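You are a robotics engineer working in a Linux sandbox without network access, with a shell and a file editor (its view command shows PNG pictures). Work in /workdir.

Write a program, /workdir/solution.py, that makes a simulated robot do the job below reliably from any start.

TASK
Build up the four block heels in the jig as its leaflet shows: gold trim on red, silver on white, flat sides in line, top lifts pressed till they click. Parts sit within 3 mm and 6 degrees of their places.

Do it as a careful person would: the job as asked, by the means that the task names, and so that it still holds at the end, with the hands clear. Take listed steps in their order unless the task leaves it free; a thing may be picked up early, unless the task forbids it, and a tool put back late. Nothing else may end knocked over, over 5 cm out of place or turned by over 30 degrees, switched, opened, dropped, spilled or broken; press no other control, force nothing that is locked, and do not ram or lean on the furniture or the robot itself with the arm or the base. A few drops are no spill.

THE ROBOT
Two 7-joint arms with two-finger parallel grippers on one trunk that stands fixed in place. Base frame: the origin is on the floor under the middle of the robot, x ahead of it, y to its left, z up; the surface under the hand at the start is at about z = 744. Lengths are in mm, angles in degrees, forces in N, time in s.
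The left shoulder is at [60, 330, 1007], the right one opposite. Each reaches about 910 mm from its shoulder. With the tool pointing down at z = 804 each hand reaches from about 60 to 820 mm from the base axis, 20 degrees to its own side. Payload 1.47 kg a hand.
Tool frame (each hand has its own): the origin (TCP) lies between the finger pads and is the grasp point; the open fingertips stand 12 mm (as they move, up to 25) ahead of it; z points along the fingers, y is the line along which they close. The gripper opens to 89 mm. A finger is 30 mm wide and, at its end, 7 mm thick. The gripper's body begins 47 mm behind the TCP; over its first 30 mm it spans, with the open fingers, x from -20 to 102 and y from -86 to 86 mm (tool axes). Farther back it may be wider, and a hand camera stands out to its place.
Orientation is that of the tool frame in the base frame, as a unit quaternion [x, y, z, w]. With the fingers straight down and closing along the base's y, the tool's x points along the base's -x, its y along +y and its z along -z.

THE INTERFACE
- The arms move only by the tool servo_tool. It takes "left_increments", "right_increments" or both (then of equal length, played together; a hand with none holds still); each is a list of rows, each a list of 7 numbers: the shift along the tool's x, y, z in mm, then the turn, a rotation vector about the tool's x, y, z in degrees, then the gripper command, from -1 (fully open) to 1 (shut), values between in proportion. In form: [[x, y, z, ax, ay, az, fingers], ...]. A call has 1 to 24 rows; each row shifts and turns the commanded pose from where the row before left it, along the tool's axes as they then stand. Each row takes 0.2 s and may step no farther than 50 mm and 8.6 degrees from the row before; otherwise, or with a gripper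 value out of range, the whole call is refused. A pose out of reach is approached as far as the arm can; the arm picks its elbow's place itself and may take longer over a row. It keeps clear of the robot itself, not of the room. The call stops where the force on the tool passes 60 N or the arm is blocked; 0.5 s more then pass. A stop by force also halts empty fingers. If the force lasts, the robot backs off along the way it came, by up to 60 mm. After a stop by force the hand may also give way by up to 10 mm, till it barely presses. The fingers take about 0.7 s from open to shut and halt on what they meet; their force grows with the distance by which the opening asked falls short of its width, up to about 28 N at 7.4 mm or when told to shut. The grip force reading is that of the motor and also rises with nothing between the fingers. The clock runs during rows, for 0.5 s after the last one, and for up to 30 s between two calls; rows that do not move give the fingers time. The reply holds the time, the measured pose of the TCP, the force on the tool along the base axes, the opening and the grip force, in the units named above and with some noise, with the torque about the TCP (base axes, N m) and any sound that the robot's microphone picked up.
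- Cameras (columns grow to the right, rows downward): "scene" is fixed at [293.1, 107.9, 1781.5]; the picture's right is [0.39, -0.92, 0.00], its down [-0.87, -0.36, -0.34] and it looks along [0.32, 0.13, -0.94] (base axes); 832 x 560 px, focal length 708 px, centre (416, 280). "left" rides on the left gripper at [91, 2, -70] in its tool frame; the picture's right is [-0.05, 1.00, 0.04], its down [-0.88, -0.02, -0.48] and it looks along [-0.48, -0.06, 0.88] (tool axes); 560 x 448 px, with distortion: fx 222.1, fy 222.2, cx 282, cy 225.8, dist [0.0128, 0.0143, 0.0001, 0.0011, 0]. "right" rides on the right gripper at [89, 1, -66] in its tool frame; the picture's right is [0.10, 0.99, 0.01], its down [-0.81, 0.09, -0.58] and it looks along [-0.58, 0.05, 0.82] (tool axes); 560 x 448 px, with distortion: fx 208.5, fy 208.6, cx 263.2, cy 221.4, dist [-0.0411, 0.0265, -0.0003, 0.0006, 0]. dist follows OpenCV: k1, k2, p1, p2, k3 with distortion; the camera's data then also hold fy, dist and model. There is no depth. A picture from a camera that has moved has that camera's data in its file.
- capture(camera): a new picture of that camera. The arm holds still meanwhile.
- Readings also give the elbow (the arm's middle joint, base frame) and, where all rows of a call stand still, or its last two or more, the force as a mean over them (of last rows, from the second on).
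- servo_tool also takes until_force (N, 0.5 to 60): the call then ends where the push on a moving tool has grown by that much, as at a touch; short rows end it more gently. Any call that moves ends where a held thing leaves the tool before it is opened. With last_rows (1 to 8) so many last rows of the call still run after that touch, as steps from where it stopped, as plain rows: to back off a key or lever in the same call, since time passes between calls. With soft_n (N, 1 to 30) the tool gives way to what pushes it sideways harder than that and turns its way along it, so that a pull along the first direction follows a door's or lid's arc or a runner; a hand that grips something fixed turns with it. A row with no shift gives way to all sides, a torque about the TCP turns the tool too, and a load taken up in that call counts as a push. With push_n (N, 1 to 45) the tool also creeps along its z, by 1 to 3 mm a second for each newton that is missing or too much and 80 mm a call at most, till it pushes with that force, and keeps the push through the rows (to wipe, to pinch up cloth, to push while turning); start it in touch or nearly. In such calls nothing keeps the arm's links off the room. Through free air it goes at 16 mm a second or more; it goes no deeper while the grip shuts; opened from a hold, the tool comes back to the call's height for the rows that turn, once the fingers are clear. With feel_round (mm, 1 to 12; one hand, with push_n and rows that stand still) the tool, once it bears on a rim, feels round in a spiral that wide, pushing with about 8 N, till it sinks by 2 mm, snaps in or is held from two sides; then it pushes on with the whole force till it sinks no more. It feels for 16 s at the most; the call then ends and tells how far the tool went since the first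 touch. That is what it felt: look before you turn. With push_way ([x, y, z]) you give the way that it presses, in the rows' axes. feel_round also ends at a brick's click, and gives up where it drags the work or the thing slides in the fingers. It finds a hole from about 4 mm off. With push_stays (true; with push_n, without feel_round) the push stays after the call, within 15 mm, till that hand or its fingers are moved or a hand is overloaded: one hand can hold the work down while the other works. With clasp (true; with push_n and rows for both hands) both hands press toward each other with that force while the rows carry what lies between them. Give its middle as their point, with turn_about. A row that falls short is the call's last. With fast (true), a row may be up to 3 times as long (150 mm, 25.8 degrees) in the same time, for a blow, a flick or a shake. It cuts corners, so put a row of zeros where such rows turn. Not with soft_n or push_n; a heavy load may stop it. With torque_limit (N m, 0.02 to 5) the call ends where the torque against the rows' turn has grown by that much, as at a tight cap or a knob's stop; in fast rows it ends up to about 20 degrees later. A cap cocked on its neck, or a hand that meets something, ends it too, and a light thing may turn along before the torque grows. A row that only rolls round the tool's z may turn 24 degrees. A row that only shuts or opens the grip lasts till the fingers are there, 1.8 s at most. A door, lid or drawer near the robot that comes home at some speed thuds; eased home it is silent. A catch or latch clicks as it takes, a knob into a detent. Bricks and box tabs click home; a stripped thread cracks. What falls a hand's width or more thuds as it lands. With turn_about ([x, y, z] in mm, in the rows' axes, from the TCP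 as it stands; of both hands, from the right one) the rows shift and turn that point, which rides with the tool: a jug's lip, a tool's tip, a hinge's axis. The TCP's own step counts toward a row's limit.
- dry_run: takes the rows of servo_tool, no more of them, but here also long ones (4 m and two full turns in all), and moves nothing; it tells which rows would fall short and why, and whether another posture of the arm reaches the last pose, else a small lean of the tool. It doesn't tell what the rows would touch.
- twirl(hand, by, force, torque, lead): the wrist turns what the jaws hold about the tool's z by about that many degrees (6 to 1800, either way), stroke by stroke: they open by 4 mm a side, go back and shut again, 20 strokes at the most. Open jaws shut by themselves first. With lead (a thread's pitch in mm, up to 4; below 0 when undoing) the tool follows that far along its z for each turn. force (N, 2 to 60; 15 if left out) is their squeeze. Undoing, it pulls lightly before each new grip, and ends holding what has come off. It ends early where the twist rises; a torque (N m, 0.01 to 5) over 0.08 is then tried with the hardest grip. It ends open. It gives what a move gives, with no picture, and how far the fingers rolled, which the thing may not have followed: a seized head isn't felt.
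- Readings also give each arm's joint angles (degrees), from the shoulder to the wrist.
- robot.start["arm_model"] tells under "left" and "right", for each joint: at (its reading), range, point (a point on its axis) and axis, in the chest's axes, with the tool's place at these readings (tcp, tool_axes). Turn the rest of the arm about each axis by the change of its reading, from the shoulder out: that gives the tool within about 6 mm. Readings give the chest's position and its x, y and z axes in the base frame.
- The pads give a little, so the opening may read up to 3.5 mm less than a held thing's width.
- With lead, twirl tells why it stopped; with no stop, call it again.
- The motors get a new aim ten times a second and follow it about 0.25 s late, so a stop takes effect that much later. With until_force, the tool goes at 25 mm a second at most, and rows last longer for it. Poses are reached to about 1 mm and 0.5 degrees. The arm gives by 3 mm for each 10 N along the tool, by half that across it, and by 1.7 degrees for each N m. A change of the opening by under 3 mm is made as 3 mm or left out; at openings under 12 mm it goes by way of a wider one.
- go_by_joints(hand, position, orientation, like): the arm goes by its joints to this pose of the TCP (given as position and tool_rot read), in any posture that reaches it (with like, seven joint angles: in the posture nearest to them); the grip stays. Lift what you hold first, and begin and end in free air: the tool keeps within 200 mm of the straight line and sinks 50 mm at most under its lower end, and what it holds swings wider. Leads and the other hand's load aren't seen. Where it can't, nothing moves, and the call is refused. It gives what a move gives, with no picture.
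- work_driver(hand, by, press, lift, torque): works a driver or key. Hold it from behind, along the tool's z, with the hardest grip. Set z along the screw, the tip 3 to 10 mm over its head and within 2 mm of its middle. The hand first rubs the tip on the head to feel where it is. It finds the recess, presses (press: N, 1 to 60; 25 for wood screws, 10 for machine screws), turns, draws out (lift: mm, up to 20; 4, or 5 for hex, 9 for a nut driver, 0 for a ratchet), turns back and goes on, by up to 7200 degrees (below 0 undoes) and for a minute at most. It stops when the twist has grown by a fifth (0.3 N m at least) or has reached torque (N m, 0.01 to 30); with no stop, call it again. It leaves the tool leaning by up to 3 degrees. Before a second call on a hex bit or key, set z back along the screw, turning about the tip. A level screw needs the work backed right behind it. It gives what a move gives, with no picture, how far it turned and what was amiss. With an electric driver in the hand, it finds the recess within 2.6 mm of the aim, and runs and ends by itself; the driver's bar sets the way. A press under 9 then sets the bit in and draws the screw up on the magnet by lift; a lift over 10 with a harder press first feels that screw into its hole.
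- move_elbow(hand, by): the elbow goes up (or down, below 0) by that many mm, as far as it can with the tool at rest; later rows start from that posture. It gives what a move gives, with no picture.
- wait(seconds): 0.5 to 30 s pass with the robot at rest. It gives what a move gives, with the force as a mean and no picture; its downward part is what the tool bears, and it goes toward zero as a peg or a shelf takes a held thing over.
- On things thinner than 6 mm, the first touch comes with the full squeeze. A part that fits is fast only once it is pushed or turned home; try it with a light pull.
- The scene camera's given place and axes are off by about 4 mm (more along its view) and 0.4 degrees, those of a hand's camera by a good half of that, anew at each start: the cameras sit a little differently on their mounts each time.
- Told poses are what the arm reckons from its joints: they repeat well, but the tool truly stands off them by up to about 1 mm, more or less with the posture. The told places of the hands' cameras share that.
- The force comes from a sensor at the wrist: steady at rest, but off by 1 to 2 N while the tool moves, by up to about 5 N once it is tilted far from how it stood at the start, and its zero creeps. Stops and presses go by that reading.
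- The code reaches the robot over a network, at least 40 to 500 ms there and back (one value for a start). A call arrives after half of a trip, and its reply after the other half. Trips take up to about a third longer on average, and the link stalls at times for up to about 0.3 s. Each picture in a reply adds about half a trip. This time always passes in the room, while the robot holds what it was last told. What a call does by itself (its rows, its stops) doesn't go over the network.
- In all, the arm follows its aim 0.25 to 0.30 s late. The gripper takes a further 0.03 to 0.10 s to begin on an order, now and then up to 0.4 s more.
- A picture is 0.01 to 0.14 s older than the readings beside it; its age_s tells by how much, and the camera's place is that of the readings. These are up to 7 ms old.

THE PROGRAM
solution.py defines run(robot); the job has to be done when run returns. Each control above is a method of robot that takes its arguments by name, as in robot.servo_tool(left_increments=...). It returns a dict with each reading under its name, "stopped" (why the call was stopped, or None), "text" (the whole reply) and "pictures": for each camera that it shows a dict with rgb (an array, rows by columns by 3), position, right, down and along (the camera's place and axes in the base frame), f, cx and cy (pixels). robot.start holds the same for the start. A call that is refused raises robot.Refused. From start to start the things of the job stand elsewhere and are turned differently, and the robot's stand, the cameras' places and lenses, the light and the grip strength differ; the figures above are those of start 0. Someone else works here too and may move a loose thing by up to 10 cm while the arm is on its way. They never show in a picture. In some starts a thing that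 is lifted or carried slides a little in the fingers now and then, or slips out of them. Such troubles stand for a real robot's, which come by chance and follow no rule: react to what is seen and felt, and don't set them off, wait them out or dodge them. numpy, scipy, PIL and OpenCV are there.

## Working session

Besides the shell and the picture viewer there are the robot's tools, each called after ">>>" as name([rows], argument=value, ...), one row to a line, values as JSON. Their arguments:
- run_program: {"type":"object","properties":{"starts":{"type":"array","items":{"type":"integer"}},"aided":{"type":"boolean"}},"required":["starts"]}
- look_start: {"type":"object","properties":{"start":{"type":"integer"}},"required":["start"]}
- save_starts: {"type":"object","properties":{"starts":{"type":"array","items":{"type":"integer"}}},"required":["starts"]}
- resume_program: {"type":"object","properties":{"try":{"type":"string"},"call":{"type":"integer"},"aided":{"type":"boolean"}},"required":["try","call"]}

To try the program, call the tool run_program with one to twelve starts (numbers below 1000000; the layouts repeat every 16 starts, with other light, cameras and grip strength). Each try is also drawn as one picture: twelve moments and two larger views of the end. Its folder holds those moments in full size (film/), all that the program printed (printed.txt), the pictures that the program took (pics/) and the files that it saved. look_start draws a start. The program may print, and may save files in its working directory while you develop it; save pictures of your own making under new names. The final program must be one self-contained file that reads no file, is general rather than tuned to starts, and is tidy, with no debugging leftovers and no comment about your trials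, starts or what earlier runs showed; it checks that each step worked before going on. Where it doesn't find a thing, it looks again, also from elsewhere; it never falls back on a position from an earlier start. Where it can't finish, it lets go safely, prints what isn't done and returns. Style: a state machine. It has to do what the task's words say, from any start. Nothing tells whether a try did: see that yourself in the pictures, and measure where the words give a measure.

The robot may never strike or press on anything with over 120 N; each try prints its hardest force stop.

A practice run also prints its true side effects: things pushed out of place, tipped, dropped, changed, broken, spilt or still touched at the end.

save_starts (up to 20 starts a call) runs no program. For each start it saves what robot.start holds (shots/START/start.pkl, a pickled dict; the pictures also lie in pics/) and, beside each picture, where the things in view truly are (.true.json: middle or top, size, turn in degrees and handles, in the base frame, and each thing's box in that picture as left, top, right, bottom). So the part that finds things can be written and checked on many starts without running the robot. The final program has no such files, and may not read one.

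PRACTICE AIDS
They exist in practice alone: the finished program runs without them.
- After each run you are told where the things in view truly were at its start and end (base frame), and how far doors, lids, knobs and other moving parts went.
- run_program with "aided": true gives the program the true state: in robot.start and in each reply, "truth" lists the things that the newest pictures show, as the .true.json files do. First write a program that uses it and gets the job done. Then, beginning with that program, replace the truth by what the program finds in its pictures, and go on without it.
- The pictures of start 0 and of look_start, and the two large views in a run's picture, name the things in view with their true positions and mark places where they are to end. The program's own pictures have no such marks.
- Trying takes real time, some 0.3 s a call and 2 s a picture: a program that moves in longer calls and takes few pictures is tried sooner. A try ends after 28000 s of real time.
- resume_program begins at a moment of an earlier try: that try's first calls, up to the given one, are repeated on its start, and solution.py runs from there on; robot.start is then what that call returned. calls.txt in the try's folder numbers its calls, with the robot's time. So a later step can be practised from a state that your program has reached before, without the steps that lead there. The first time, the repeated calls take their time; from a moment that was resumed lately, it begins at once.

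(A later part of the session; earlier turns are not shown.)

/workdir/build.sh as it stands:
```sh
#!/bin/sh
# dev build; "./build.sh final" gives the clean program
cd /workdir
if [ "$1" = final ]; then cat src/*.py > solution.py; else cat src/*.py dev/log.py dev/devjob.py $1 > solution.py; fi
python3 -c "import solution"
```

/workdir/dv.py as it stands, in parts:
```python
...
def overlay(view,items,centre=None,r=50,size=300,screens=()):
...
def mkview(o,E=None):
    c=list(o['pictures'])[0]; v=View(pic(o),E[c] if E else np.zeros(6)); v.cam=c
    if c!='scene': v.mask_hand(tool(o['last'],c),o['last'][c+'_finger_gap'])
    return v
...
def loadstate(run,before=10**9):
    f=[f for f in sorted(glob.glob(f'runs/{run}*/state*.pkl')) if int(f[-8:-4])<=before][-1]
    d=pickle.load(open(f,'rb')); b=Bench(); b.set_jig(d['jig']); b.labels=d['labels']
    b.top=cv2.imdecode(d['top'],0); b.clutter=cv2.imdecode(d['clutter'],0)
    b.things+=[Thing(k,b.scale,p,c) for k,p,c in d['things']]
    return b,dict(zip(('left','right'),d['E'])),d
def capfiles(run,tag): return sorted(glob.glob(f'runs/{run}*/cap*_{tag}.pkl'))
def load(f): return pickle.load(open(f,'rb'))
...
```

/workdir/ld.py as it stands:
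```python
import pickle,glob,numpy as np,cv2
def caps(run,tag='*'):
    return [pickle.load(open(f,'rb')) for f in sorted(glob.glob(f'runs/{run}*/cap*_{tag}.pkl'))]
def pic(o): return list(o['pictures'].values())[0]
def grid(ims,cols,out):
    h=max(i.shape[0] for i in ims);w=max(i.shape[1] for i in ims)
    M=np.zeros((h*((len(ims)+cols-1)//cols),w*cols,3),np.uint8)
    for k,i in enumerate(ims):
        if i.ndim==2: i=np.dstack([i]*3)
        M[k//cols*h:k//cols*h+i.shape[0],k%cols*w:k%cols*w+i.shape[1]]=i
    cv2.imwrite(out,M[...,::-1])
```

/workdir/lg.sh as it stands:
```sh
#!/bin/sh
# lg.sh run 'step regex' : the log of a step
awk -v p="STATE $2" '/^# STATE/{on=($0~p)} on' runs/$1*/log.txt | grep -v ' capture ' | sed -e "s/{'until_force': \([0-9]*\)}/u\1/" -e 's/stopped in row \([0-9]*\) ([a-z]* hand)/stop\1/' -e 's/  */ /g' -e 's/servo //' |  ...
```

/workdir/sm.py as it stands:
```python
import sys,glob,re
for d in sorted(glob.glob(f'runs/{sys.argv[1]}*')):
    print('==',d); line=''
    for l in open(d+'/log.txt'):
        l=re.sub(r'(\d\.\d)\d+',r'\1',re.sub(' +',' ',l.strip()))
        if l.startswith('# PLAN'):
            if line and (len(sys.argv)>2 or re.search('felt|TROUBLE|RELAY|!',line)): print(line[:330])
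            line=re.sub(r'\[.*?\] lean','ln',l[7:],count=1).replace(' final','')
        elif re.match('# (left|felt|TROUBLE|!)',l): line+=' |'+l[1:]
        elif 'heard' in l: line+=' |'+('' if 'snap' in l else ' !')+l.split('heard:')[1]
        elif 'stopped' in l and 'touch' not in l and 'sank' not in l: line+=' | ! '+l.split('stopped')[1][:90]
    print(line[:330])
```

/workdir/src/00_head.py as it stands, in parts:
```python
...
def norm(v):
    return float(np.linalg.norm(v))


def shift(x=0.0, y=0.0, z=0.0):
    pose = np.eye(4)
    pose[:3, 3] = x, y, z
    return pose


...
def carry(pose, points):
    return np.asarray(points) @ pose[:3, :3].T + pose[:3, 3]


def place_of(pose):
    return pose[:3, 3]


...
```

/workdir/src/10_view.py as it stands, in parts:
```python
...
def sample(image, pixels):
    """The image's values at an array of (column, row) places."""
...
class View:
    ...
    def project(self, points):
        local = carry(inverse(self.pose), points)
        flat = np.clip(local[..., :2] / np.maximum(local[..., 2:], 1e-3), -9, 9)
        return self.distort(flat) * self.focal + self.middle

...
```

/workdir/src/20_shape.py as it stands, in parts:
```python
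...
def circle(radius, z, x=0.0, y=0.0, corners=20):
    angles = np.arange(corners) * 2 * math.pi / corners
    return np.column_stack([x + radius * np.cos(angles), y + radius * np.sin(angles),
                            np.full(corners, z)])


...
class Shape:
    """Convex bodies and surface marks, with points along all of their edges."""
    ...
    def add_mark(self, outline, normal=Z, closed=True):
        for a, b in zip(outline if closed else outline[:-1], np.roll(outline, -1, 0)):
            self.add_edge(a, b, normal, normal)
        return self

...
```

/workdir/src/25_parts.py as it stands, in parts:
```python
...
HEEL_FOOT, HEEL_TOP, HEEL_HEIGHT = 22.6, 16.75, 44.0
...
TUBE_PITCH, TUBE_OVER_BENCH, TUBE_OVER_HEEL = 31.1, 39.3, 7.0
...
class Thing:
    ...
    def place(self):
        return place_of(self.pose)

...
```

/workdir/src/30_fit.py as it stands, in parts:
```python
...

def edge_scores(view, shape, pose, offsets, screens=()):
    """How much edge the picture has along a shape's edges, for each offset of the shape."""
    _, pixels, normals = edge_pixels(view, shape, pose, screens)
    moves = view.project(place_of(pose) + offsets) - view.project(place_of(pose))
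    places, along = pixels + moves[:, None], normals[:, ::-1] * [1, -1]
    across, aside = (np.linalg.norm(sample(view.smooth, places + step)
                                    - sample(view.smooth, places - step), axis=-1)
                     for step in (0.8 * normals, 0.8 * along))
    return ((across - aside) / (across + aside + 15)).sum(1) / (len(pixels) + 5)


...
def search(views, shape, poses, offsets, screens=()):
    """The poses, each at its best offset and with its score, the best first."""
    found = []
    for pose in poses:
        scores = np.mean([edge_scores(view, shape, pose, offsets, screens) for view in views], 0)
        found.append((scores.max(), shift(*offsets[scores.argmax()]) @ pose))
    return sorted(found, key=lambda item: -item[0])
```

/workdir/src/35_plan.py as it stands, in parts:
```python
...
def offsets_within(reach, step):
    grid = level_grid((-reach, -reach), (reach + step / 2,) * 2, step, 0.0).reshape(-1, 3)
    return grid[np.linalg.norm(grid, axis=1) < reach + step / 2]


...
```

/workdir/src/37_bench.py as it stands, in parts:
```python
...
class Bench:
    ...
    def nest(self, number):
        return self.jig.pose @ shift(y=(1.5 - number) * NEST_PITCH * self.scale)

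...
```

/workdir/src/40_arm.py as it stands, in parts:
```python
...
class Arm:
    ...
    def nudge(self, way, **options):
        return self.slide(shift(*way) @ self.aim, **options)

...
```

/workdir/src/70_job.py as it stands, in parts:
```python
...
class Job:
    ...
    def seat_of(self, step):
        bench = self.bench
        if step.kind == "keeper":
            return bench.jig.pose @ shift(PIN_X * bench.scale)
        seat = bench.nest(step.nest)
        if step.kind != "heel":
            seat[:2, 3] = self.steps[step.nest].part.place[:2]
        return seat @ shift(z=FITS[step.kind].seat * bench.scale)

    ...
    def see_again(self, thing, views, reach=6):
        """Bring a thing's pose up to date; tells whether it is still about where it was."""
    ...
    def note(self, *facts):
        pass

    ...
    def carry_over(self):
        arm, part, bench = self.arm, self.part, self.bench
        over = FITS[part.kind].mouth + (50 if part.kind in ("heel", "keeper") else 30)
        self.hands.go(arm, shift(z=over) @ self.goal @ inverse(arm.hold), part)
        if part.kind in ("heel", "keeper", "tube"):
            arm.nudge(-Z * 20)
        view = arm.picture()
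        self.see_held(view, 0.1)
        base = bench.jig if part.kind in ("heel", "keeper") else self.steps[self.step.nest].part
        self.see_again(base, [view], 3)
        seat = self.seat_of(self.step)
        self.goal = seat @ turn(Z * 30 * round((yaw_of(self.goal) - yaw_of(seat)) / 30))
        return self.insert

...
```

View /workdir/v/a.png

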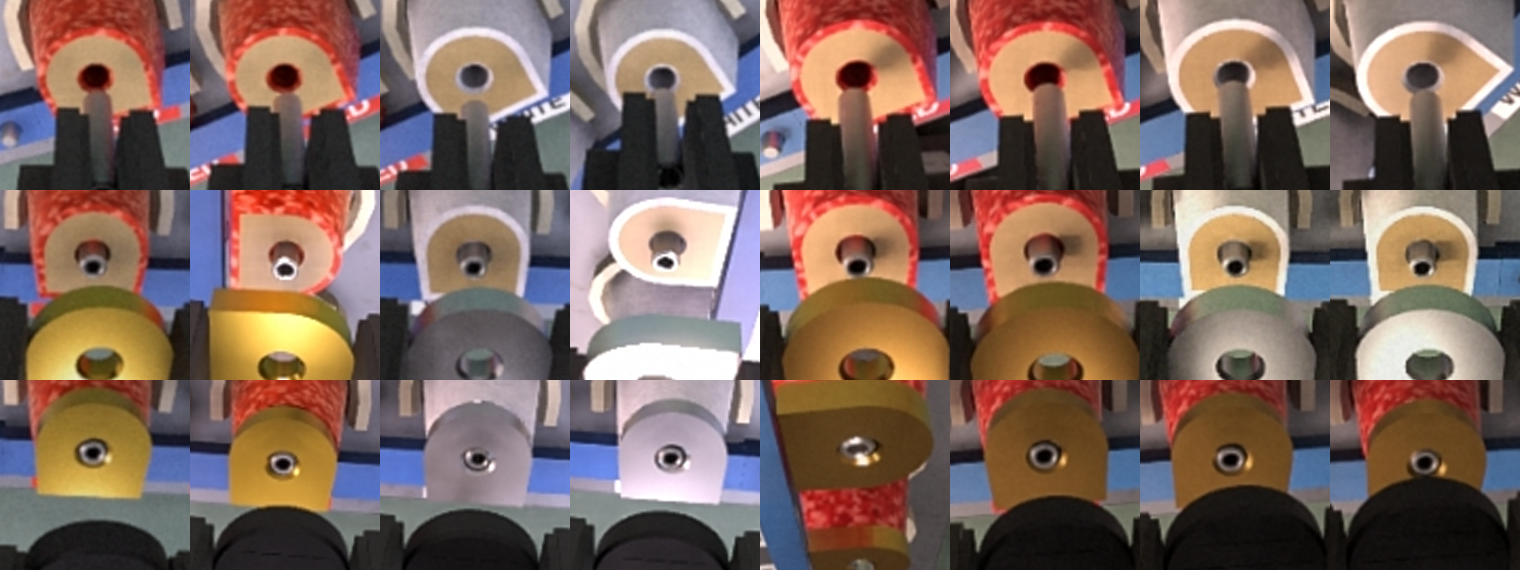

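```bash
cd /workdir && python3 - <<'E'
s=open('src/30_fit.py').read().replace("\n\n\n\n\ndef edge_scores","\n\n\ndef edge_scores")
s+='''

def dark_spot(view, point, radius):
    """Where a hole lies near a point and level with it, and how dark it is against its rim."""
    spots = point + offsets_within(3.5, 0.15)
    inside, rim = (np.log(sample(view.light, view.project(spots[:, None] + pattern)) + 25)
                   for pattern in (offsets_within(0.8 * radius, radius / 4), circle(radius + 1.1, 0)))
    contrast = rim.mean(1) - inside.mean(1)
    return spots[contrast.argmax()], contrast.max()
'''
open('src/30_fit.py','w').write(s)
E
cat > t.py <<'E'
from dv import *
import re
ims=[]
for kind in ('tube','trim','lift'):
  for run in ('016_start5','016_start3'):
    b,E,_=loadstate(run,60)
    for f in capfiles(run,kind+'?-carry_over')[:4]:
        o=load(f); v=mkview(o,E); n=int(re.search(kind+r'(\d)',f)[1])-1
        p=carry(b.nest(n),Z*b.scale*(44 if kind=='tube' else 51))
        q,c=dark_spot(v,p,(5.2 if kind=='tube' else 2.1)*b.scale)
        t=min([t for t in o['truth'] if ('block heel' if kind=='tube' else 'heel tube') in t['name']] or o['truth'],key=lambda t:norm(t['centre']-p))
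        print(kind,run[-1],v.cam[0],n,(q-p)[:2],round(float(c),2),(t['centre']-q)[:2],end=' | ' if len(ims)%2==0 else '\n')
        im=overlay(v,[(Shape(0.7).add_mark(circle((5.2 if kind=='tube' else 3.75)*b.scale,0)),shift(*q))],p,18,130); ims.append(im)
fs=sorted(glob.glob('runs/016_start5/ov*held_lift.jpg'))+sorted(glob.glob('runs/016_start3/ov*held_lift.jpg'))[:4]
grid(ims,12,'v/b.png'); grid([cv2.resize(cv2.imread(f)[...,::-1],(260,260)) for f in fs],6,'v/c.png')
cv2.imwrite('v/a.png',np.vstack([cv2.imread('v/b.png'),cv2.imread('v/c.png')]))
E
python3 t.py
```

```text
tube 5 l 0 [ 0.4  -0.05] 1.05 [-0.44 -0.85] | tube 5 l 1 [0.25 0.25] 1.09 [0.1 0. ]
tube 5 l 2 [1.  0.7] 0.48 [-1.26 -1.3 ] | tube 5 l 3 [-0.05 -0.35] 0.43 [ 0.18 -0.1 ]
tube 3 l 0 [-0.2  -0.35] 1.09 [-0.68 -0.35] | tube 3 l 1 [-0.2  0.4] 0.96 [-0.54 -0.55]
tube 3 l 2 [0.4  1.15] 0.58 [-0.99 -0.75] | tube 3 l 3 [0.25 1.3 ] 0.61 [-0.7  -0.34]
trim 5 l 0 [0.55 0.55] 1.03 [ 0.41 -0.45] | trim 5 r 1 [-0.35 -0.65] 1.0 [ 0.7 -0.1]
trim 5 l 2 [0.1 0.4] 0.99 [ 0.64 -1.  ] | trim 5 r 3 [ 0.25 -0.05] 0.97 [ 0.88 -0.4 ]
trim 3 l 0 [ 0.25 -0.65] 1.28 [-0.13 -0.05] | trim 3 l 1 [0.4  0.25] 1.26 [-0.14 -0.4 ]
trim 3 r 2 [ 0.7  -0.05] 1.18 [-0.29  0.45] | trim 3 r 3 [0.1 0.7] 1.22 [-0.55  0.26]
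lift 5 l 0 [1.45 0.55] 0.97 [-0.49 -0.45] | lift 5 r 1 [-1.55  1.  ] 0.99 [ 0.9  -0.75]
lift 5 r 2 [ 0.55 -0.65] 0.87 [0.19 0.05] | lift 5 r 3 [ 0.25 -1.1 ] 1.02 [-0.12  0.65]
lift 3 l 0 [ 0.85 -0.95] 0.42 [-0.73  0.25] | lift 3 l 1 [ 0.85 -0.05] 1.07 [-0.59 -0.1 ]
lift 3 l 1 [-0.2  1. ] 1.07 [-0.54 -0.15] | lift 3 l 1 [-1.25 -0.35] 0.99 [-0.49  0.2 ]
```

View /workdir/v/a.png

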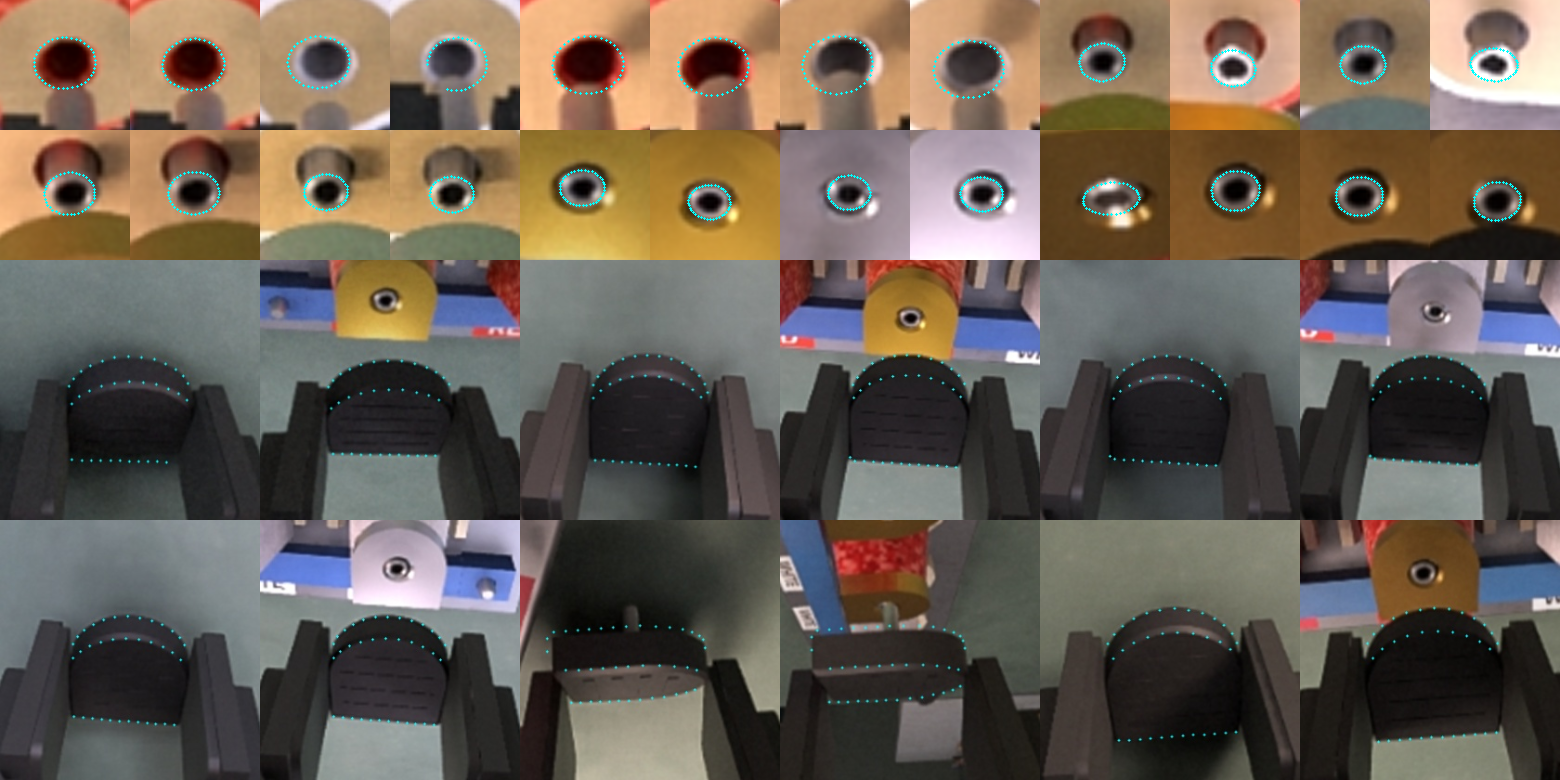

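```bash
cd /workdir
python3 - <<'E'
def sub(f,a,b):
    s=open(f).read(); assert s.count(a)==1,(f,a); open(f,'w').write(s.replace(a,b))
f='src/70_job.py'
sub(f,'''        seat = bench.nest(step.nest)
        if step.kind != "heel":
            seat[:2, 3] = self.steps[step.nest].part.place[:2]
        return seat @ shift''','''        return bench.nest(step.nest) @ shift''')
sub(f,'''        if part.kind in ("heel", "keeper", "tube"):
            arm.nudge(-Z * 20)
''','''        if part.kind in ("heel", "keeper", "tube"):
            arm.nudge(-Z * 14)
''')
sub(f,'''        base = bench.jig if part.kind in ("heel", "keeper") else self.steps[self.step.nest].part
        self.see_again(base, [view], 3)
        seat = self.seat_of(self.step)
''','''        if part.kind in ("heel", "keeper"):
            self.see_again(bench.jig, [view], 3)
        seat = self.seat_of(self.step)
        if part.kind not in ("heel", "keeper"):
            height, radius = (HEEL_HEIGHT, 4.4) if part.kind == "tube" else (HEEL_HEIGHT + TUBE_OVER_HEEL, 2.1)
            spot, contrast = dark_spot(view, carry(bench.nest(self.step.nest), Z * height * bench.scale),
                                       radius * bench.scale)
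            self.note("spot", (spot - place_of(seat))[:2], contrast)
            seat[:2, 3] = spot[:2]
''')
E
./build.sh
```

```text
(no output)
```

>>> run_program(starts=[0,1,2,6,7,9], aided=true)

```text
start 0: the program ran to its end; ended at 179 s after 92 calls; force stops 0; side effects: hf heel0 is still touched; picture: runs/017_start0/film.png
truly, at the start (base frame, mm): keeper bar middle [670.0, 244.0, 751.0], turned 92.0 degrees; red block heel middle [482.0, 646.0, 766.0], turned -3.0 degrees; steel heel tube middle [717.0, 430.0, 766.0], turned 80.0 degrees; gold trim plate middle [592.0, 78.0, 748.0], turned -15.0 degrees; red block heel middle [411.0, 283.0, 766.0], turned -102.0 degrees; steel heel tube middle [720.0, 399.0, 766.0], turned 63.0 degrees; gold trim plate middle [621.0, 546.0, 748.0], turned -161.0 degrees; white block heel middle [747.0, -124.0, 766.0], turned 95.0 degrees; steel heel tube middle [723.0, 368.0, 766.0], turned 82.0 degrees; silver trim plate middle [715.0, 563.0, 748.0], turned -31.0 degrees; white block heel middle [761.0, -49.0, 766.0], turned 6.0 degrees; steel heel tube middle [725.0, 337.0, 766.0], turned -107.0 degrees; silver trim plate middle [660.0, 7.0, 748.0], turned -119.0 degrees; top lift middle [766.0, 250.0, 760.0], turned -93.0 degrees; top lift middle [507.0, 243.0, 753.0], turned 8.0 degrees; top lift middle [394.0, 94.0, 753.0], turned -7.0 degrees
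truly, at the end (base frame, mm): keeper bar middle [670.0, 244.0, 751.0], turned 92.0 degrees; red block heel middle [594.0, 370.0, 778.0], turned -84.0 degrees; steel heel tube middle [717.0, 430.0, 766.0], turned 80.0 degrees; gold trim plate middle [592.0, 78.0, 748.0], turned -15.0 degrees; red block heel middle [411.0, 283.0, 766.0], turned -102.0 degrees; steel heel tube middle [720.0, 399.0, 766.0], turned 63.0 degrees; gold trim plate middle [621.0, 546.0, 748.0], turned -161.0 degrees; white block heel middle [747.0, -124.0, 766.0], turned 95.0 degrees; steel heel tube middle [723.0, 368.0, 766.0], turned 82.0 degrees; silver trim plate middle [715.0, 563.0, 748.0], turned -31.0 degrees; white block heel middle [761.0, -49.0, 766.0], turned 6.0 degrees; steel heel tube middle [725.0, 337.0, 766.0], turned -107.0 degrees; silver trim plate middle [660.0, 7.0, 748.0], turned -119.0 degrees; top lift middle [766.0, 250.0, 760.0], turned -93.0 degrees; top lift middle [507.0, 243.0, 753.0], turned 8.0 degrees; top lift middle [394.0, 94.0, 753.0], turned -7.0 degrees
heel 1: it did not go in
heel 1: it did not go in
heel 1: it did not go in
heel 1: it did not go in

start 1: the program ran to its end; ended at 486 s after 302 calls; force stops 0; side effects: none; picture: runs/017_start1/film.png
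truly, at the start (base frame, mm): keeper bar middle [661.0, 298.0, 753.0], turned -91.0 degrees; red block heel middle [545.0, -122.0, 770.0], turned -97.0 degrees; steel heel tube middle [727.0, 441.0, 770.0], turned 177.0 degrees; gold trim plate middle [443.0, 229.0, 751.0], turned 165.0 degrees; red block heel middle [589.0, 554.0, 770.0], turned -60.0 degrees; steel heel tube middle [727.0, 407.0, 770.0], turned -52.0 degrees; gold trim plate middle [486.0, 63.0, 751.0], turned -88.0 degrees; white block heel middle [435.0, -21.0, 770.0], turned -154.0 degrees; steel heel tube middle [727.0, 374.0, 770.0], turned 131.0 degrees; silver trim plate middle [718.0, -18.0, 751.0], turned 23.0 degrees; white block heel middle [426.0, 512.0, 770.0], turned -16.0 degrees; steel heel tube middle [727.0, 340.0, 770.0], turned 115.0 degrees; silver trim plate middle [465.0, 367.0, 751.0], turned -27.0 degrees; top lift middle [739.0, 530.0, 755.0], turned 146.0 degrees; top lift middle [585.0, 443.0, 755.0], turned -149.0 degrees; top lift middle [616.0, 15.0, 755.0], turned 103.0 degrees
truly, at the end (base frame, mm): keeper bar middle [551.0, 230.0, 766.0], turned -89.0 degrees; red block heel middle [586.0, 269.0, 783.0], turned -89.0 degrees; steel heel tube middle [583.0, 344.0, 796.0], turned -177.0 degrees; gold trim plate middle [583.0, 345.0, 810.0], turned -89.0 degrees; red block heel middle [583.0, 344.0, 783.0], turned -89.0 degrees; steel heel tube middle [587.0, 269.0, 796.0], turned -40.0 degrees; gold trim plate middle [588.0, 269.0, 810.0], turned -88.0 degrees; white block heel middle [590.0, 118.0, 783.0], turned -88.0 degrees; steel heel tube middle [589.0, 194.0, 796.0], turned 107.0 degrees; silver trim plate middle [718.0, -18.0, 751.0], turned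 23.0 degrees; white block heel middle [588.0, 194.0, 783.0], turned -88.0 degrees; steel heel tube middle [591.0, 118.0, 796.0], turned 133.0 degrees; silver trim plate middle [590.0, 194.0, 810.0], turned -88.0 degrees; top lift middle [739.0, 530.0, 755.0], turned 146.0 degrees; top lift middle [585.0, 443.0, 755.0], turned -149.0 degrees; top lift middle [616.0, 15.0, 755.0], turned 103.0 degrees
Traceback (most recent call last):
  File "solution.py", line 1602, in run
    try: DevJob(robot).run()
         ~~~~~~~~~~~~~~~~~^^
  File "solution.py", line 1310, in run
    state = state()
  File "solution.py", line 1571, in g
    try: r=f()
           ~^^
  File "solution.py", line 1393, in choose
    self.part = step.part = step.part or max(loose, key=lambda thing: thing.place[1])
                                         ~~~^^^^^^^^^^^^^^^^^^^^^^^^^^^^^^^^^^^^^^^^^
ValueError: max() iterable argument is empty

start 2: the program ran to its end; ended at 561 s after 333 calls; force stops 0; side effects: hf trim2 is still touched; picture: runs/017_start2/film.png
truly, at the start (base frame, mm): keeper bar middle [718.0, 169.0, 738.0], turned -72.0 degrees; red block heel middle [492.0, 416.0, 755.0], turned -85.0 degrees; steel heel tube middle [751.0, 334.0, 755.0], turned 37.0 degrees; gold trim plate middle [618.0, -236.0, 735.0], turned -41.0 degrees; red block heel middle [658.0, 385.0, 755.0], turned 4.0 degrees; steel heel tube middle [756.0, 301.0, 755.0], turned 18.0 degrees; gold trim plate middle [721.0, -92.0, 735.0], turned -162.0 degrees; white block heel middle [804.0, -247.0, 755.0], turned 10.0 degrees; steel heel tube middle [761.0, 267.0, 755.0], turned -114.0 degrees; silver trim plate middle [815.0, 405.0, 735.0], turned 112.0 degrees; white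 block heel middle [502.0, -181.0, 755.0], turned -176.0 degrees; steel heel tube middle [766.0, 233.0, 755.0], turned -122.0 degrees; silver trim plate middle [433.0, 144.0, 735.0], turned 110.0 degrees; top lift middle [535.0, 126.0, 740.0], turned -1.0 degrees; top lift middle [816.0, 109.0, 748.0], turned -103.0 degrees; top lift middle [450.0, 35.0, 740.0], turned -116.0 degrees
truly, at the end (base frame, mm): keeper bar middle [590.0, 121.0, 751.0], turned -82.0 degrees; red block heel middle [610.0, 240.0, 768.0], turned -82.0 degrees; gold trim plate middle [623.0, 164.0, 796.0], turned -82.0 degrees; red block heel middle [621.0, 164.0, 768.0], turned -82.0 degrees; gold trim plate middle [611.0, 241.0, 796.0], turned -82.0 degrees; white block heel middle [642.0, 12.0, 768.0], turned -81.0 degrees; silver trim plate middle [806.0, 405.0, 940.0], turned 112.0 degrees; white block heel middle [631.0, 88.0, 768.0], turned -82.0 degrees; silver trim plate middle [433.0, 144.0, 735.0], turned 110.0 degrees; top lift middle [535.0, 126.0, 740.0], turned -1.0 degrees; top lift middle [816.0, 109.0, 748.0], turned -103.0 degrees; top lift middle [450.0, 35.0, 740.0], turned -116.0 degrees; top lift middle [846.0, -130.0, 740.0], turned 41.0 degrees; tube rack middle [759.0, 283.0, 742.0], turned -82.0 degrees; heel leaflet middle [952.0, 159.0, 872.0], turned -82.0 degrees; chase frame middle [626.0, 560.0, 737.0], turned 0.0 degrees
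trim 3: the left arm finds no way: it found no way there; nothing moved
trim 3: the left arm finds no way: it found no way there; nothing moved
trim 3: the left arm finds no way: it found no way there; nothing moved
trim 3: the left arm finds no way: it found no way there; nothing moved

start 6: the program ran to its end; ended at 782 s after 497 calls; force stops 0; side effects: none; picture: runs/017_start6/film.png
truly, at the start (base frame, mm): keeper bar middle [661.0, 94.0, 740.0], turned -94.0 degrees; red block heel middle [428.0, 204.0, 755.0], turned -167.0 degrees; steel heel tube middle [734.0, 200.0, 756.0], turned 133.0 degrees; gold trim plate middle [550.0, 229.0, 737.0], turned 99.0 degrees; red block heel middle [503.0, -319.0, 755.0], turned -41.0 degrees; steel heel tube middle [728.0, 170.0, 756.0], turned -19.0 degrees; gold trim plate middle [655.0, -141.0, 737.0], turned 35.0 degrees; white block heel middle [461.0, -166.0, 755.0], turned -103.0 degrees; steel heel tube middle [721.0, 139.0, 756.0], turned -35.0 degrees; silver trim plate middle [536.0, -251.0, 737.0], turned 13.0 degrees; white block heel middle [615.0, 332.0, 755.0], turned 14.0 degrees; steel heel tube middle [715.0, 109.0, 756.0], turned -131.0 degrees; silver trim plate middle [302.0, 268.0, 737.0], turned 134.0 degrees; top lift middle [737.0, -257.0, 742.0], turned 75.0 degrees; top lift middle [543.0, -163.0, 742.0], turned -32.0 degrees; top lift middle [446.0, -23.0, 742.0], turned -82.0 degrees
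truly, at the end (base frame, mm): keeper bar middle [540.0, 28.0, 752.0], turned -87.0 degrees; red block heel middle [568.0, 135.0, 767.0], turned -87.0 degrees; gold trim plate middle [568.0, 135.0, 793.0], turned -89.0 degrees; red block heel middle [571.0, 65.0, 767.0], turned -86.0 degrees; steel heel tube middle [571.0, 65.0, 779.0], turned -14.0 degrees; gold trim plate middle [571.0, 66.0, 793.0], turned -87.0 degrees; white block heel middle [578.0, -74.0, 767.0], turned -87.0 degrees; steel heel tube middle [575.0, -6.0, 779.0], turned -63.0 degrees; silver trim plate middle [578.0, -74.0, 793.0], turned -88.0 degrees; white block heel middle [575.0, -5.0, 767.0], turned -87.0 degrees; silver trim plate middle [575.0, -6.0, 793.0], turned -89.0 degrees; top lift middle [575.0, -5.0, 795.0], turned -87.0 degrees; top lift middle [571.0, 65.0, 795.0], turned -83.0 degrees; top lift middle [568.0, 135.0, 795.0], turned -88.0 degrees; top lift middle [578.0, -74.0, 795.0], turned -79.0 degrees
lift 1: the right arm finds no way: it found no way there; nothing moved

start 7: the program ran to its end; ended at 444 s after 240 calls; force stops 0; side effects: none; picture: runs/017_start7/film.png
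truly, at the start (base frame, mm): keeper bar middle [694.0, -36.0, 740.0], turned -80.0 degrees; red block heel middle [406.0, -197.0, 757.0], turned 150.0 degrees; steel heel tube middle [782.0, 219.0, 757.0], turned -127.0 degrees; gold trim plate middle [451.0, 95.0, 737.0], turned -153.0 degrees; red block heel middle [746.0, 323.0, 757.0], turned -129.0 degrees; steel heel tube middle [779.0, 186.0, 757.0], turned -25.0 degrees; gold trim plate middle [691.0, -295.0, 737.0], turned 82.0 degrees; white block heel middle [470.0, -59.0, 757.0], turned -72.0 degrees; steel heel tube middle [776.0, 153.0, 757.0], turned 21.0 degrees; silver trim plate middle [480.0, -329.0, 737.0], turned -7.0 degrees; white block heel middle [446.0, 265.0, 757.0], turned 130.0 degrees; steel heel tube middle [773.0, 119.0, 757.0], turned 3.0 degrees; silver trim plate middle [653.0, 277.0, 737.0], turned 68.0 degrees; top lift middle [564.0, -236.0, 742.0], turned -45.0 degrees; top lift middle [459.0, 35.0, 742.0], turned -180.0 degrees; top lift middle [680.0, -244.0, 742.0], turned -82.0 degrees
truly, at the end (base frame, mm): keeper bar middle [567.0, -20.0, 753.0], turned -87.0 degrees; red block heel middle [598.0, 20.0, 769.0], turned -87.0 degrees; steel heel tube middle [782.0, 219.0, 757.0], turned -127.0 degrees; gold trim plate middle [451.0, 95.0, 737.0], turned -153.0 degrees; red block heel middle [596.0, 94.0, 769.0], turned -86.0 degrees; steel heel tube middle [596.0, 94.0, 782.0], turned -71.0 degrees; gold trim plate middle [691.0, -295.0, 737.0], turned 82.0 degrees; white block heel middle [607.0, -130.0, 769.0], turned -85.0 degrees; steel heel tube middle [599.0, 20.0, 782.0], turned 20.0 degrees; silver trim plate middle [480.0, -329.0, 737.0], turned -7.0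 degrees; white block heel middle [603.0, -56.0, 769.0], turned -88.0 degrees; steel heel tube middle [604.0, -57.0, 782.0], turned 1.0 degrees; silver trim plate middle [653.0, 277.0, 737.0], turned 68.0 degrees; top lift middle [564.0, -236.0, 742.0], turned -45.0 degrees; top lift middle [459.0, 35.0, 742.0], turned -180.0 degrees; top lift middle [680.0, -244.0, 742.0], turned -82.0 degrees
tube 1: the part is gone
Traceback (most recent call last):
  File "solution.py", line 1602, in run
    try: DevJob(robot).run()
         ~~~~~~~~~~~~~~~~~^^
  File "solution.py", line 1310, in run
    state = state()
  File "solution.py", line 1571, in g
    try: r=f()
           ~^^
  File "solution.py", line 1393, in choose
    self.part = step.part = step.part or max(loose, key=lambda thing: thing.place[1])
                                         ~~~^^^^^^^^^^^^^^^^^^^^^^^^^^^^^^^^^^^^^^^^^
ValueError: max() iterable argument is empty

start 9: the program ran to its end; ended at 63 s after 32 calls; force stops 0; side effects: none; picture: runs/017_start9/film.png
truly, at the start (base frame, mm): keeper bar middle [649.0, 28.0, 752.0], turned -86.0 degrees; red block heel middle [499.0, 219.0, 768.0], turned 6.0 degrees; steel heel tube middle [744.0, 181.0, 768.0], turned -84.0 degrees; gold trim plate middle [475.0, 63.0, 750.0], turned 137.0 degrees; red block heel middle [557.0, 246.0, 768.0], turned 171.0 degrees; steel heel tube middle [749.0, 151.0, 768.0], turned -105.0 degrees; gold trim plate middle [606.0, -209.0, 750.0], turned 164.0 degrees; white block heel middle [399.0, -65.0, 768.0], turned 20.0 degrees; steel heel tube middle [755.0, 121.0, 768.0], turned 140.0 degrees; silver trim plate middle [661.0, 307.0, 750.0], turned -160.0 degrees; white block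 heel middle [437.0, 9.0, 768.0], turned -132.0 degrees; steel heel tube middle [761.0, 90.0, 768.0], turned -180.0 degrees; silver trim plate middle [519.0, -333.0, 750.0], turned -23.0 degrees; top lift middle [583.0, 190.0, 754.0], turned -172.0 degrees; top lift middle [751.0, -316.0, 754.0], turned -73.0 degrees; top lift middle [466.0, -218.0, 754.0], turned 43.0 degrees
truly, at the end (base frame, mm): keeper bar middle [649.0, 28.0, 752.0], turned -86.0 degrees; red block heel middle [499.0, 219.0, 768.0], turned 6.0 degrees; steel heel tube middle [744.0, 181.0, 768.0], turned -84.0 degrees; gold trim plate middle [475.0, 63.0, 750.0], turned 137.0 degrees; red block heel middle [557.0, 246.0, 768.0], turned 171.0 degrees; steel heel tube middle [749.0, 151.0, 768.0], turned -105.0 degrees; gold trim plate middle [606.0, -209.0, 750.0], turned 164.0 degrees; white block heel middle [399.0, -65.0, 768.0], turned 20.0 degrees; silver trim plate middle [661.0, 307.0, 750.0], turned -160.0 degrees; white block heel middle [437.0, 9.0, 768.0], turned -132.0 degrees; steel heel tube middle [761.0, 90.0, 768.0], turned -180.0 degrees; silver trim plate middle [519.0, -333.0, 750.0], turned -23.0 degrees; top lift middle [583.0, 190.0, 754.0], turned -172.0 degrees; top lift middle [751.0, -316.0, 754.0], turned -73.0 degrees; top lift middle [466.0, -218.0, 754.0], turned 43.0 degrees; top lift middle [685.0, -257.0, 754.0], turned -170.0 degrees
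heel 1: the right arm finds no way: it found no way there; nothing moved
Traceback (most recent call last):
  File "solution.py", line 1602, in run
    try: DevJob(robot).run()
         ~~~~~~~~~~~~~~~~~^^
  File "solution.py", line 1310, in run
    state = state()
  File "solution.py", line 1571, in g
    try: r=f()
           ~^^
  File "solution.py", line 1504, in recover
    arm.ease()
    ^^^^^^^^
AttributeError: 'NoneType' object has no attribute 'ease'
```

```bash
cd /workdir; python3 sm.py 017
```

```text
== runs/017_start0
heel 1 left ln 0 0 yaw 0 | left 5.6 | felt [-10.2 0.4 5.6] | TROUBLE heel 1 insert it did not go in | left 10.6 | felt [-2.4 -0.2 5.4] | TROUBLE heel 1 insert it did not go in | left 10.9 | felt [-2.9 -0.4 5.4] | TROUBLE heel 1 insert it did not go in | left 10.8 | felt [-2.6 -0.1 5.6] | TROUBLE heel 1 insert it did not go in
== runs/017_start1
trim 3 left ln 0 0 yaw 0 | left 5.4 | felt [ 1.6 -0.4 0.1]
== runs/017_start2
keeper left ln 0 0 yaw -90 | left 18.0 | felt [-0.3 2.8 14.7]
tube 1 left ln 0 0 yaw -20 | left 28.7 | felt [-0.3 -0.3 12.9]
tube 2 left ln 0 0 yaw -80 | left 28.5 | felt [ 0.4 -0.7 12.7]
tube 3 left ln 0 0 yaw -80 | left 29.2 | felt [-1.5 0.4 13.4]
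trim 1 right ln 0 0 yaw 90 RELAY [525. -25. 731.0]
trim 2 right ln 16 16 yaw 0 | left 5.9 | felt [0.1 0.2 0.0]
trim 3 left ln 16 16 yaw 0 | TROUBLE trim 3 carry_over the left arm finds no way: it found no way there; nothing moved | TROUBLE trim 3 carry_over the left arm finds no way: it found no way there; nothing moved | TROUBLE trim 3 carry_over the left arm finds no way: it found no way there; nothing moved | TROUBLE trim 3 carry_over
== runs/017_start6
tube 1 left ln 0 0 yaw -20 | left 25.6 | felt [ 0.0 -0.4 12.3]
tube 3 left ln 0 0 yaw 0 | left 26.0 | felt [-0.1 0.1 11.7]
tube 4 left ln 0 0 yaw -40 | left 26.2 | felt [ 0.0 -0.2 12.4]
lift 1 left ln 35 0 yaw 0 | TROUBLE lift 1 approach the right arm finds no way: it found no way there; nothing moved
lift 3 right ln 1 1 yaw 180 RELAY [ 720. -235. 742.9]
lift 4 right ln 16 16 yaw 0
== runs/017_start7
tube 1 left ln 8 8 yaw 0 | TROUBLE tube 1 approach the part is gone
tube 1 left ln 8 8 yaw 0 | left 25.9 | felt [ 0.8 -0.6 12.1]
tube 3 left ln 8 8 yaw -20 | left 12.7
== runs/017_start9
 | TROUBLE heel 1 measure_jig the right arm finds no way: it found no way there; nothing moved
```

```bash
cd /workdir && ./lg.sh 017_start0 'heel 1 (grip|carry|insert)' 170 | head -24; echo; ./lg.sh 017_start6 'lift [24] (appr|grip|carry|insert|rel)' 150 | grep -E '^# (seen|held)|gap 3[0-5]'; grep -B3 'TROUBLE' runs/017_start[279]/log.txt | cut -c1-200 | grep -v capture | sed 's/runs.017_//' | awk 'NR<5||NR>19'; grep -B4 'TROUBLE' runs/017_start6/log.txt | cut -c1-150
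```

```text
# STATE heel 1 grip call 48
49 104.0 l [0. 0. 0.] p [482.0, 646.6, 793.2] F [0.1, 0.1, 0.0] gap 37.7 27.9 
# held heel share 0.82 moved [-0.52 -0.13 -0. ] turned [-0.2 -1.6 0.7] true-est [ 0.2 -0.2 0.5] yaw 0.3 tilt 0/1.6
51 106.4 l [ 0.09 0.17 -60. ] p [481.8, 646.4, 853.2] F [0.1, 0.1, -1.0] gap 37.7 28.0 
# STATE heel 1 carry_over call 51
52 109.2 go_by l p [594.2, 371.2, 862.8] F [0.0, -0.1, -0.7] gap 36.0 23.4 
53 110.9 l [-0.43 -0.03 13.99] p [593.8, 370.0, 849.7] F [0.2, 0.1, -0.7] gap 36.0 23.7 
# held heel share 0.28 moved [-1.07 -0.57 -0.04] turned [-0.1 0.2 1.5] true-est [ 1.7 -0.6 -5.3] yaw 0.1 tilt 1/0.3
# seen jig share 0.92 moved [ 0.13 -0.18 0.02] turned [-0. 0. -0.1] 
# STATE heel 1 insert call 54
55 113.2 l [-0.76 0.69 26.99] u6 p [594.4, 369.9, 821.8] F [0.2, -0.1, -0.7] gap 36.0 23.3 
56 114.1 l [-0.24 0.2 2.99] u6 p [594.9, 369.4, 819.3] F [0.2, -0.1, -0.7] gap 36.0 23.3 
57 115.0 l [-0.47 -0.07 2.99] u6 p [593.6, 369.4, 815.8] F [0.0, 0.0, -0.7] gap 36.0 23.7 
# miss [-0.26 -0.04 -0.53]
58 116.9 l [-0.12 -0.03 14. ] u4 p [593.4, 369.7, 811.0] F [0.1, 0.2, 0.1] gap 36.0 23.5 stop7: touch
# left 5.66885922331619
59 134.2 l [0. 0. 0.] {'push_n': 6, 'feel_round': 3, 'push_way': [-0.027748416400886006, -0.0003945465338699746, 0.9996148606939951]} p [586.8, 369.6, 811.1] F [0.9, -1.2
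60 135.2 l [ 0.2 0.2 -2.3] p [585.7, 370.3, 811.0] F [0.6, 0.0, 3.4] gap 36.0 23.9 
61 136.3 l [ 0.13 0.01 -1.43] p [585.0, 370.0, 811.0] F [0.1, -0.2, 0.7] gap 36.0 23.5 
62 137.6 l [-0.21 -0.06 8.67] u4 p [585.4, 370.0, 811.0] F [0.0, -0.3, 0.5] gap 36.0 23.9 stop3: touch
# felt [-10.22 0.46 5.67]
# TROUBLE heel 1 insert it did not go in
# STATE heel 1 carry_over call 63
64 141.1 go_by l p [595.9, 369.5, 863.1] F [-0.1, -0.3, -0.9] gap 36.0 23.4 

# seen lift share 0.93 moved [-0.1 -0.05 -0. ] turned [ 0.8 -0.9 -0.8] true-est [-0.1 -0.2 0.5] yaw 0.9 tilt 36/39.3
# seen lift share 0.93 moved [ 0.28 -0.25 0.01] turned [ 0.5 -0.2 0.8] true-est [-0.3 0. 0.5] yaw 0.2 tilt 36/39.9
392 624.4 r [0. 0. 0.] p [533.5, -178.6, 763.8] F [0.5, 0.2, -0.3] gap 31.7 25.0 
# held lift share 0.85 moved [-0.21 0.23 -0.18] turned [-0. -0. 0.] true-est [0.5 0.4 1. ] yaw -0.7 tilt 36/39.8
394 627.0 r [ 38.59 -0.01 -45.95] p [534.5, -178.4, 823.1] F [0.2, -0.1, -1.1] gap 31.7 24.5 
395 628.1 go_by r p [533.9, -178.5, 834.6] F [0.3, -0.2, -0.8] gap 31.7 24.2 
396 632.0 go_by r p [571.8, 65.2, 864.1] F [-0.2, -0.2, -0.6] gap 31.7 24.8 
# held lift share 0.83 moved [ 0.15 -0.02 0. ] turned [-0. 0.2 0.6] true-est [ 0.4 -0. 0.4] yaw 0.0 tilt 4/0.3
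398 634.2 r [ 0.33 -1.24 21.04] u6 p [572.7, 66.4, 843.4] F [0.4, -0.2, -0.7] gap 32.4 24.6 
399 635.3 r [-0.38 0.13 3. ] u6 p [572.1, 66.6, 840.2] F [-0.2, -0.2, -0.4] gap 32.9 25.0 
400 636.2 r [-0.07 0.26 3. ] u6 p [571.4, 65.7, 837.4] F [0.2, -0.6, -0.5] gap 32.9 24.2 
401 639.4 r [ 0.23 -0.16 16.36] u5 p [572.7, 66.1, 825.4] F [-0.3, -0.6, 0.5] gap 32.9 24.8 stop11: touch
# seen lift share 0.86 moved [-0.47 -1.01 -0. ] turned [-0. 0. 4.8] true-est [-0.2 0.2 0.9] yaw -0.4 tilt 0/0.0
# seen lift share 0.96 moved [-0.02 0.66 -0. ] turned [1.3 1.1 0.7] true-est [-0.1 -0.9 0.4] yaw 0.4 tilt 36/38.4
# seen lift share 0.96 moved [-0.04 -0.3 0. ] turned [0.4 0.1 0. ] true-est [-0. -0.6 0.4] yaw 0.3 tilt 36/38.8
475 748.1 r [0. 0. 0.] p [686.4, -332.2, 764.7] F [0.4, -0.3, -0.2] gap 31.7 24.9 
# held lift share 0.81 moved [-0.49 0.28 -0.2 ] turned [-0. -0.5 0. ] true-est [-0.6 0.3 0.6] yaw -0.5 tilt 36/38.3
477 750.7 r [ 23.16 0.03 -55.35] p [686.2, -332.3, 824.1] F [0.1, -0.4, -0.8] gap 31.7 24.7 
478 754.9 go_by r p [577.2, -74.3, 864.9] F [0.2, -0.2, -0.6] gap 31.7 24.9 
# held lift share 0.81 moved [ 0.23 0.02 -0.06] turned [0.1 0.1 0.3] true-est [ -2.7 69.3 -40.1] yaw 0.6 tilt 0/0.2
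480 757.2 r [ 6.23 -0.37 20.1 ] u6 p [577.5, -73.7, 844.4] F [0.5, 0.0, -0.3] gap 32.4 24.9 
481 758.1 r [0.93 0.09 2.85] u6 p [577.4, -74.0, 840.8] F [0.4, -0.6, -1.0] gap 32.9 24.8 
482 759.1 r [ 0.99 -0.05 2.84] u6 p [577.6, -73.8, 838.8] F [0.4, 0.2, -0.7] gap 32.9 24.4 
483 762.1 r [ 4.53 0.05 15.72] u5 p [578.4, -73.8, 826.2] F [0.0, -0.3, 1.0] gap 32.9 24.6 stop11: touch
# seen lift share 0.85 moved [-0.74 -0.24 0. ] turned [-0. 0. 5.9] true-est [-2.6 69.4 0. ] yaw -5.5 tilt 0/0.0
start2/log.txt-324 548.5 servo l [-16.47   0.06 -57.7 ]  p [815.5, 405.4, 820.7] F [0.1, 0.3, -0.3] gap 36.0 27.6 
start2/log.txt-# STATE trim 3 carry_over call 324
start2/log.txt-325 549.8 go_by l   p [815.6, 405.5, 830.1] F [0.1, 0.3, 0.8] gap 36.0 28.2 
start2/log.txt:# TROUBLE trim 3 carry_over the left arm finds no way: it found no way there; nothing moved
start7/log.txt-# seen tube share 0.49 moved [0.11 0.15 0.  ] turned [ 0.  0. -0.] true-est [0.7 1.4 0.6] yaw 0.0 tilt 0/0.0
start7/log.txt:# TROUBLE tube 1 approach the part is gone
--
start9/log.txt-30 61.9 go_by r   p [573.3, -70.1, 886.9] F [0.0, -0.3, 0.1] gap 88.8 0.1 
start9/log.txt:# TROUBLE heel 1 measure_jig the right arm finds no way: it found no way there; nothing moved
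# seen trim share 0.91 moved [0.1  0.39 0.  ] turned [ 0.  -0.   0.4] true-est [-0.2 -0.1  0.2] yaw 0.0 tilt 0/0.0
# STATE trim 4 choose call 331
# PLAN lift 1 left [446.09 -22.73 742.39] lean 35 0 yaw 0 final
# STATE lift 1 approach call 331
# TROUBLE lift 1 approach the right arm finds no way: it found no way there; nothing moved
```

```bash
cd /workdir && cat > ov.py <<'E'
import sys,glob,cv2
from ld import grid
fs=[f for p in sys.argv[2:] for f in sorted(glob.glob('runs/'+p))]
ims=[]
for f in fs:
    im=cv2.imread(f)[...,::-1]; k=280/im.shape[0]; im=cv2.resize(im,None,fx=k,fy=k,interpolation=cv2.INTER_AREA).copy()
    cv2.putText(im,f.split('/')[1][9:]+' '+f.split('/')[-1][3:-4][:30],(2,12),0,0.42,(255,255,0),1); ims.append(im)
grid(ims,int(sys.argv[1]),'v/a.png')
E
python3 ov.py 5 '017_start0/ov004*held*' '017_start0/ov005*held*' '017_start7/ov*tube1-approach*' '017_start6/ov*lift4*' '017_start6/ov*lift2*'
```

```text
(no output)
```

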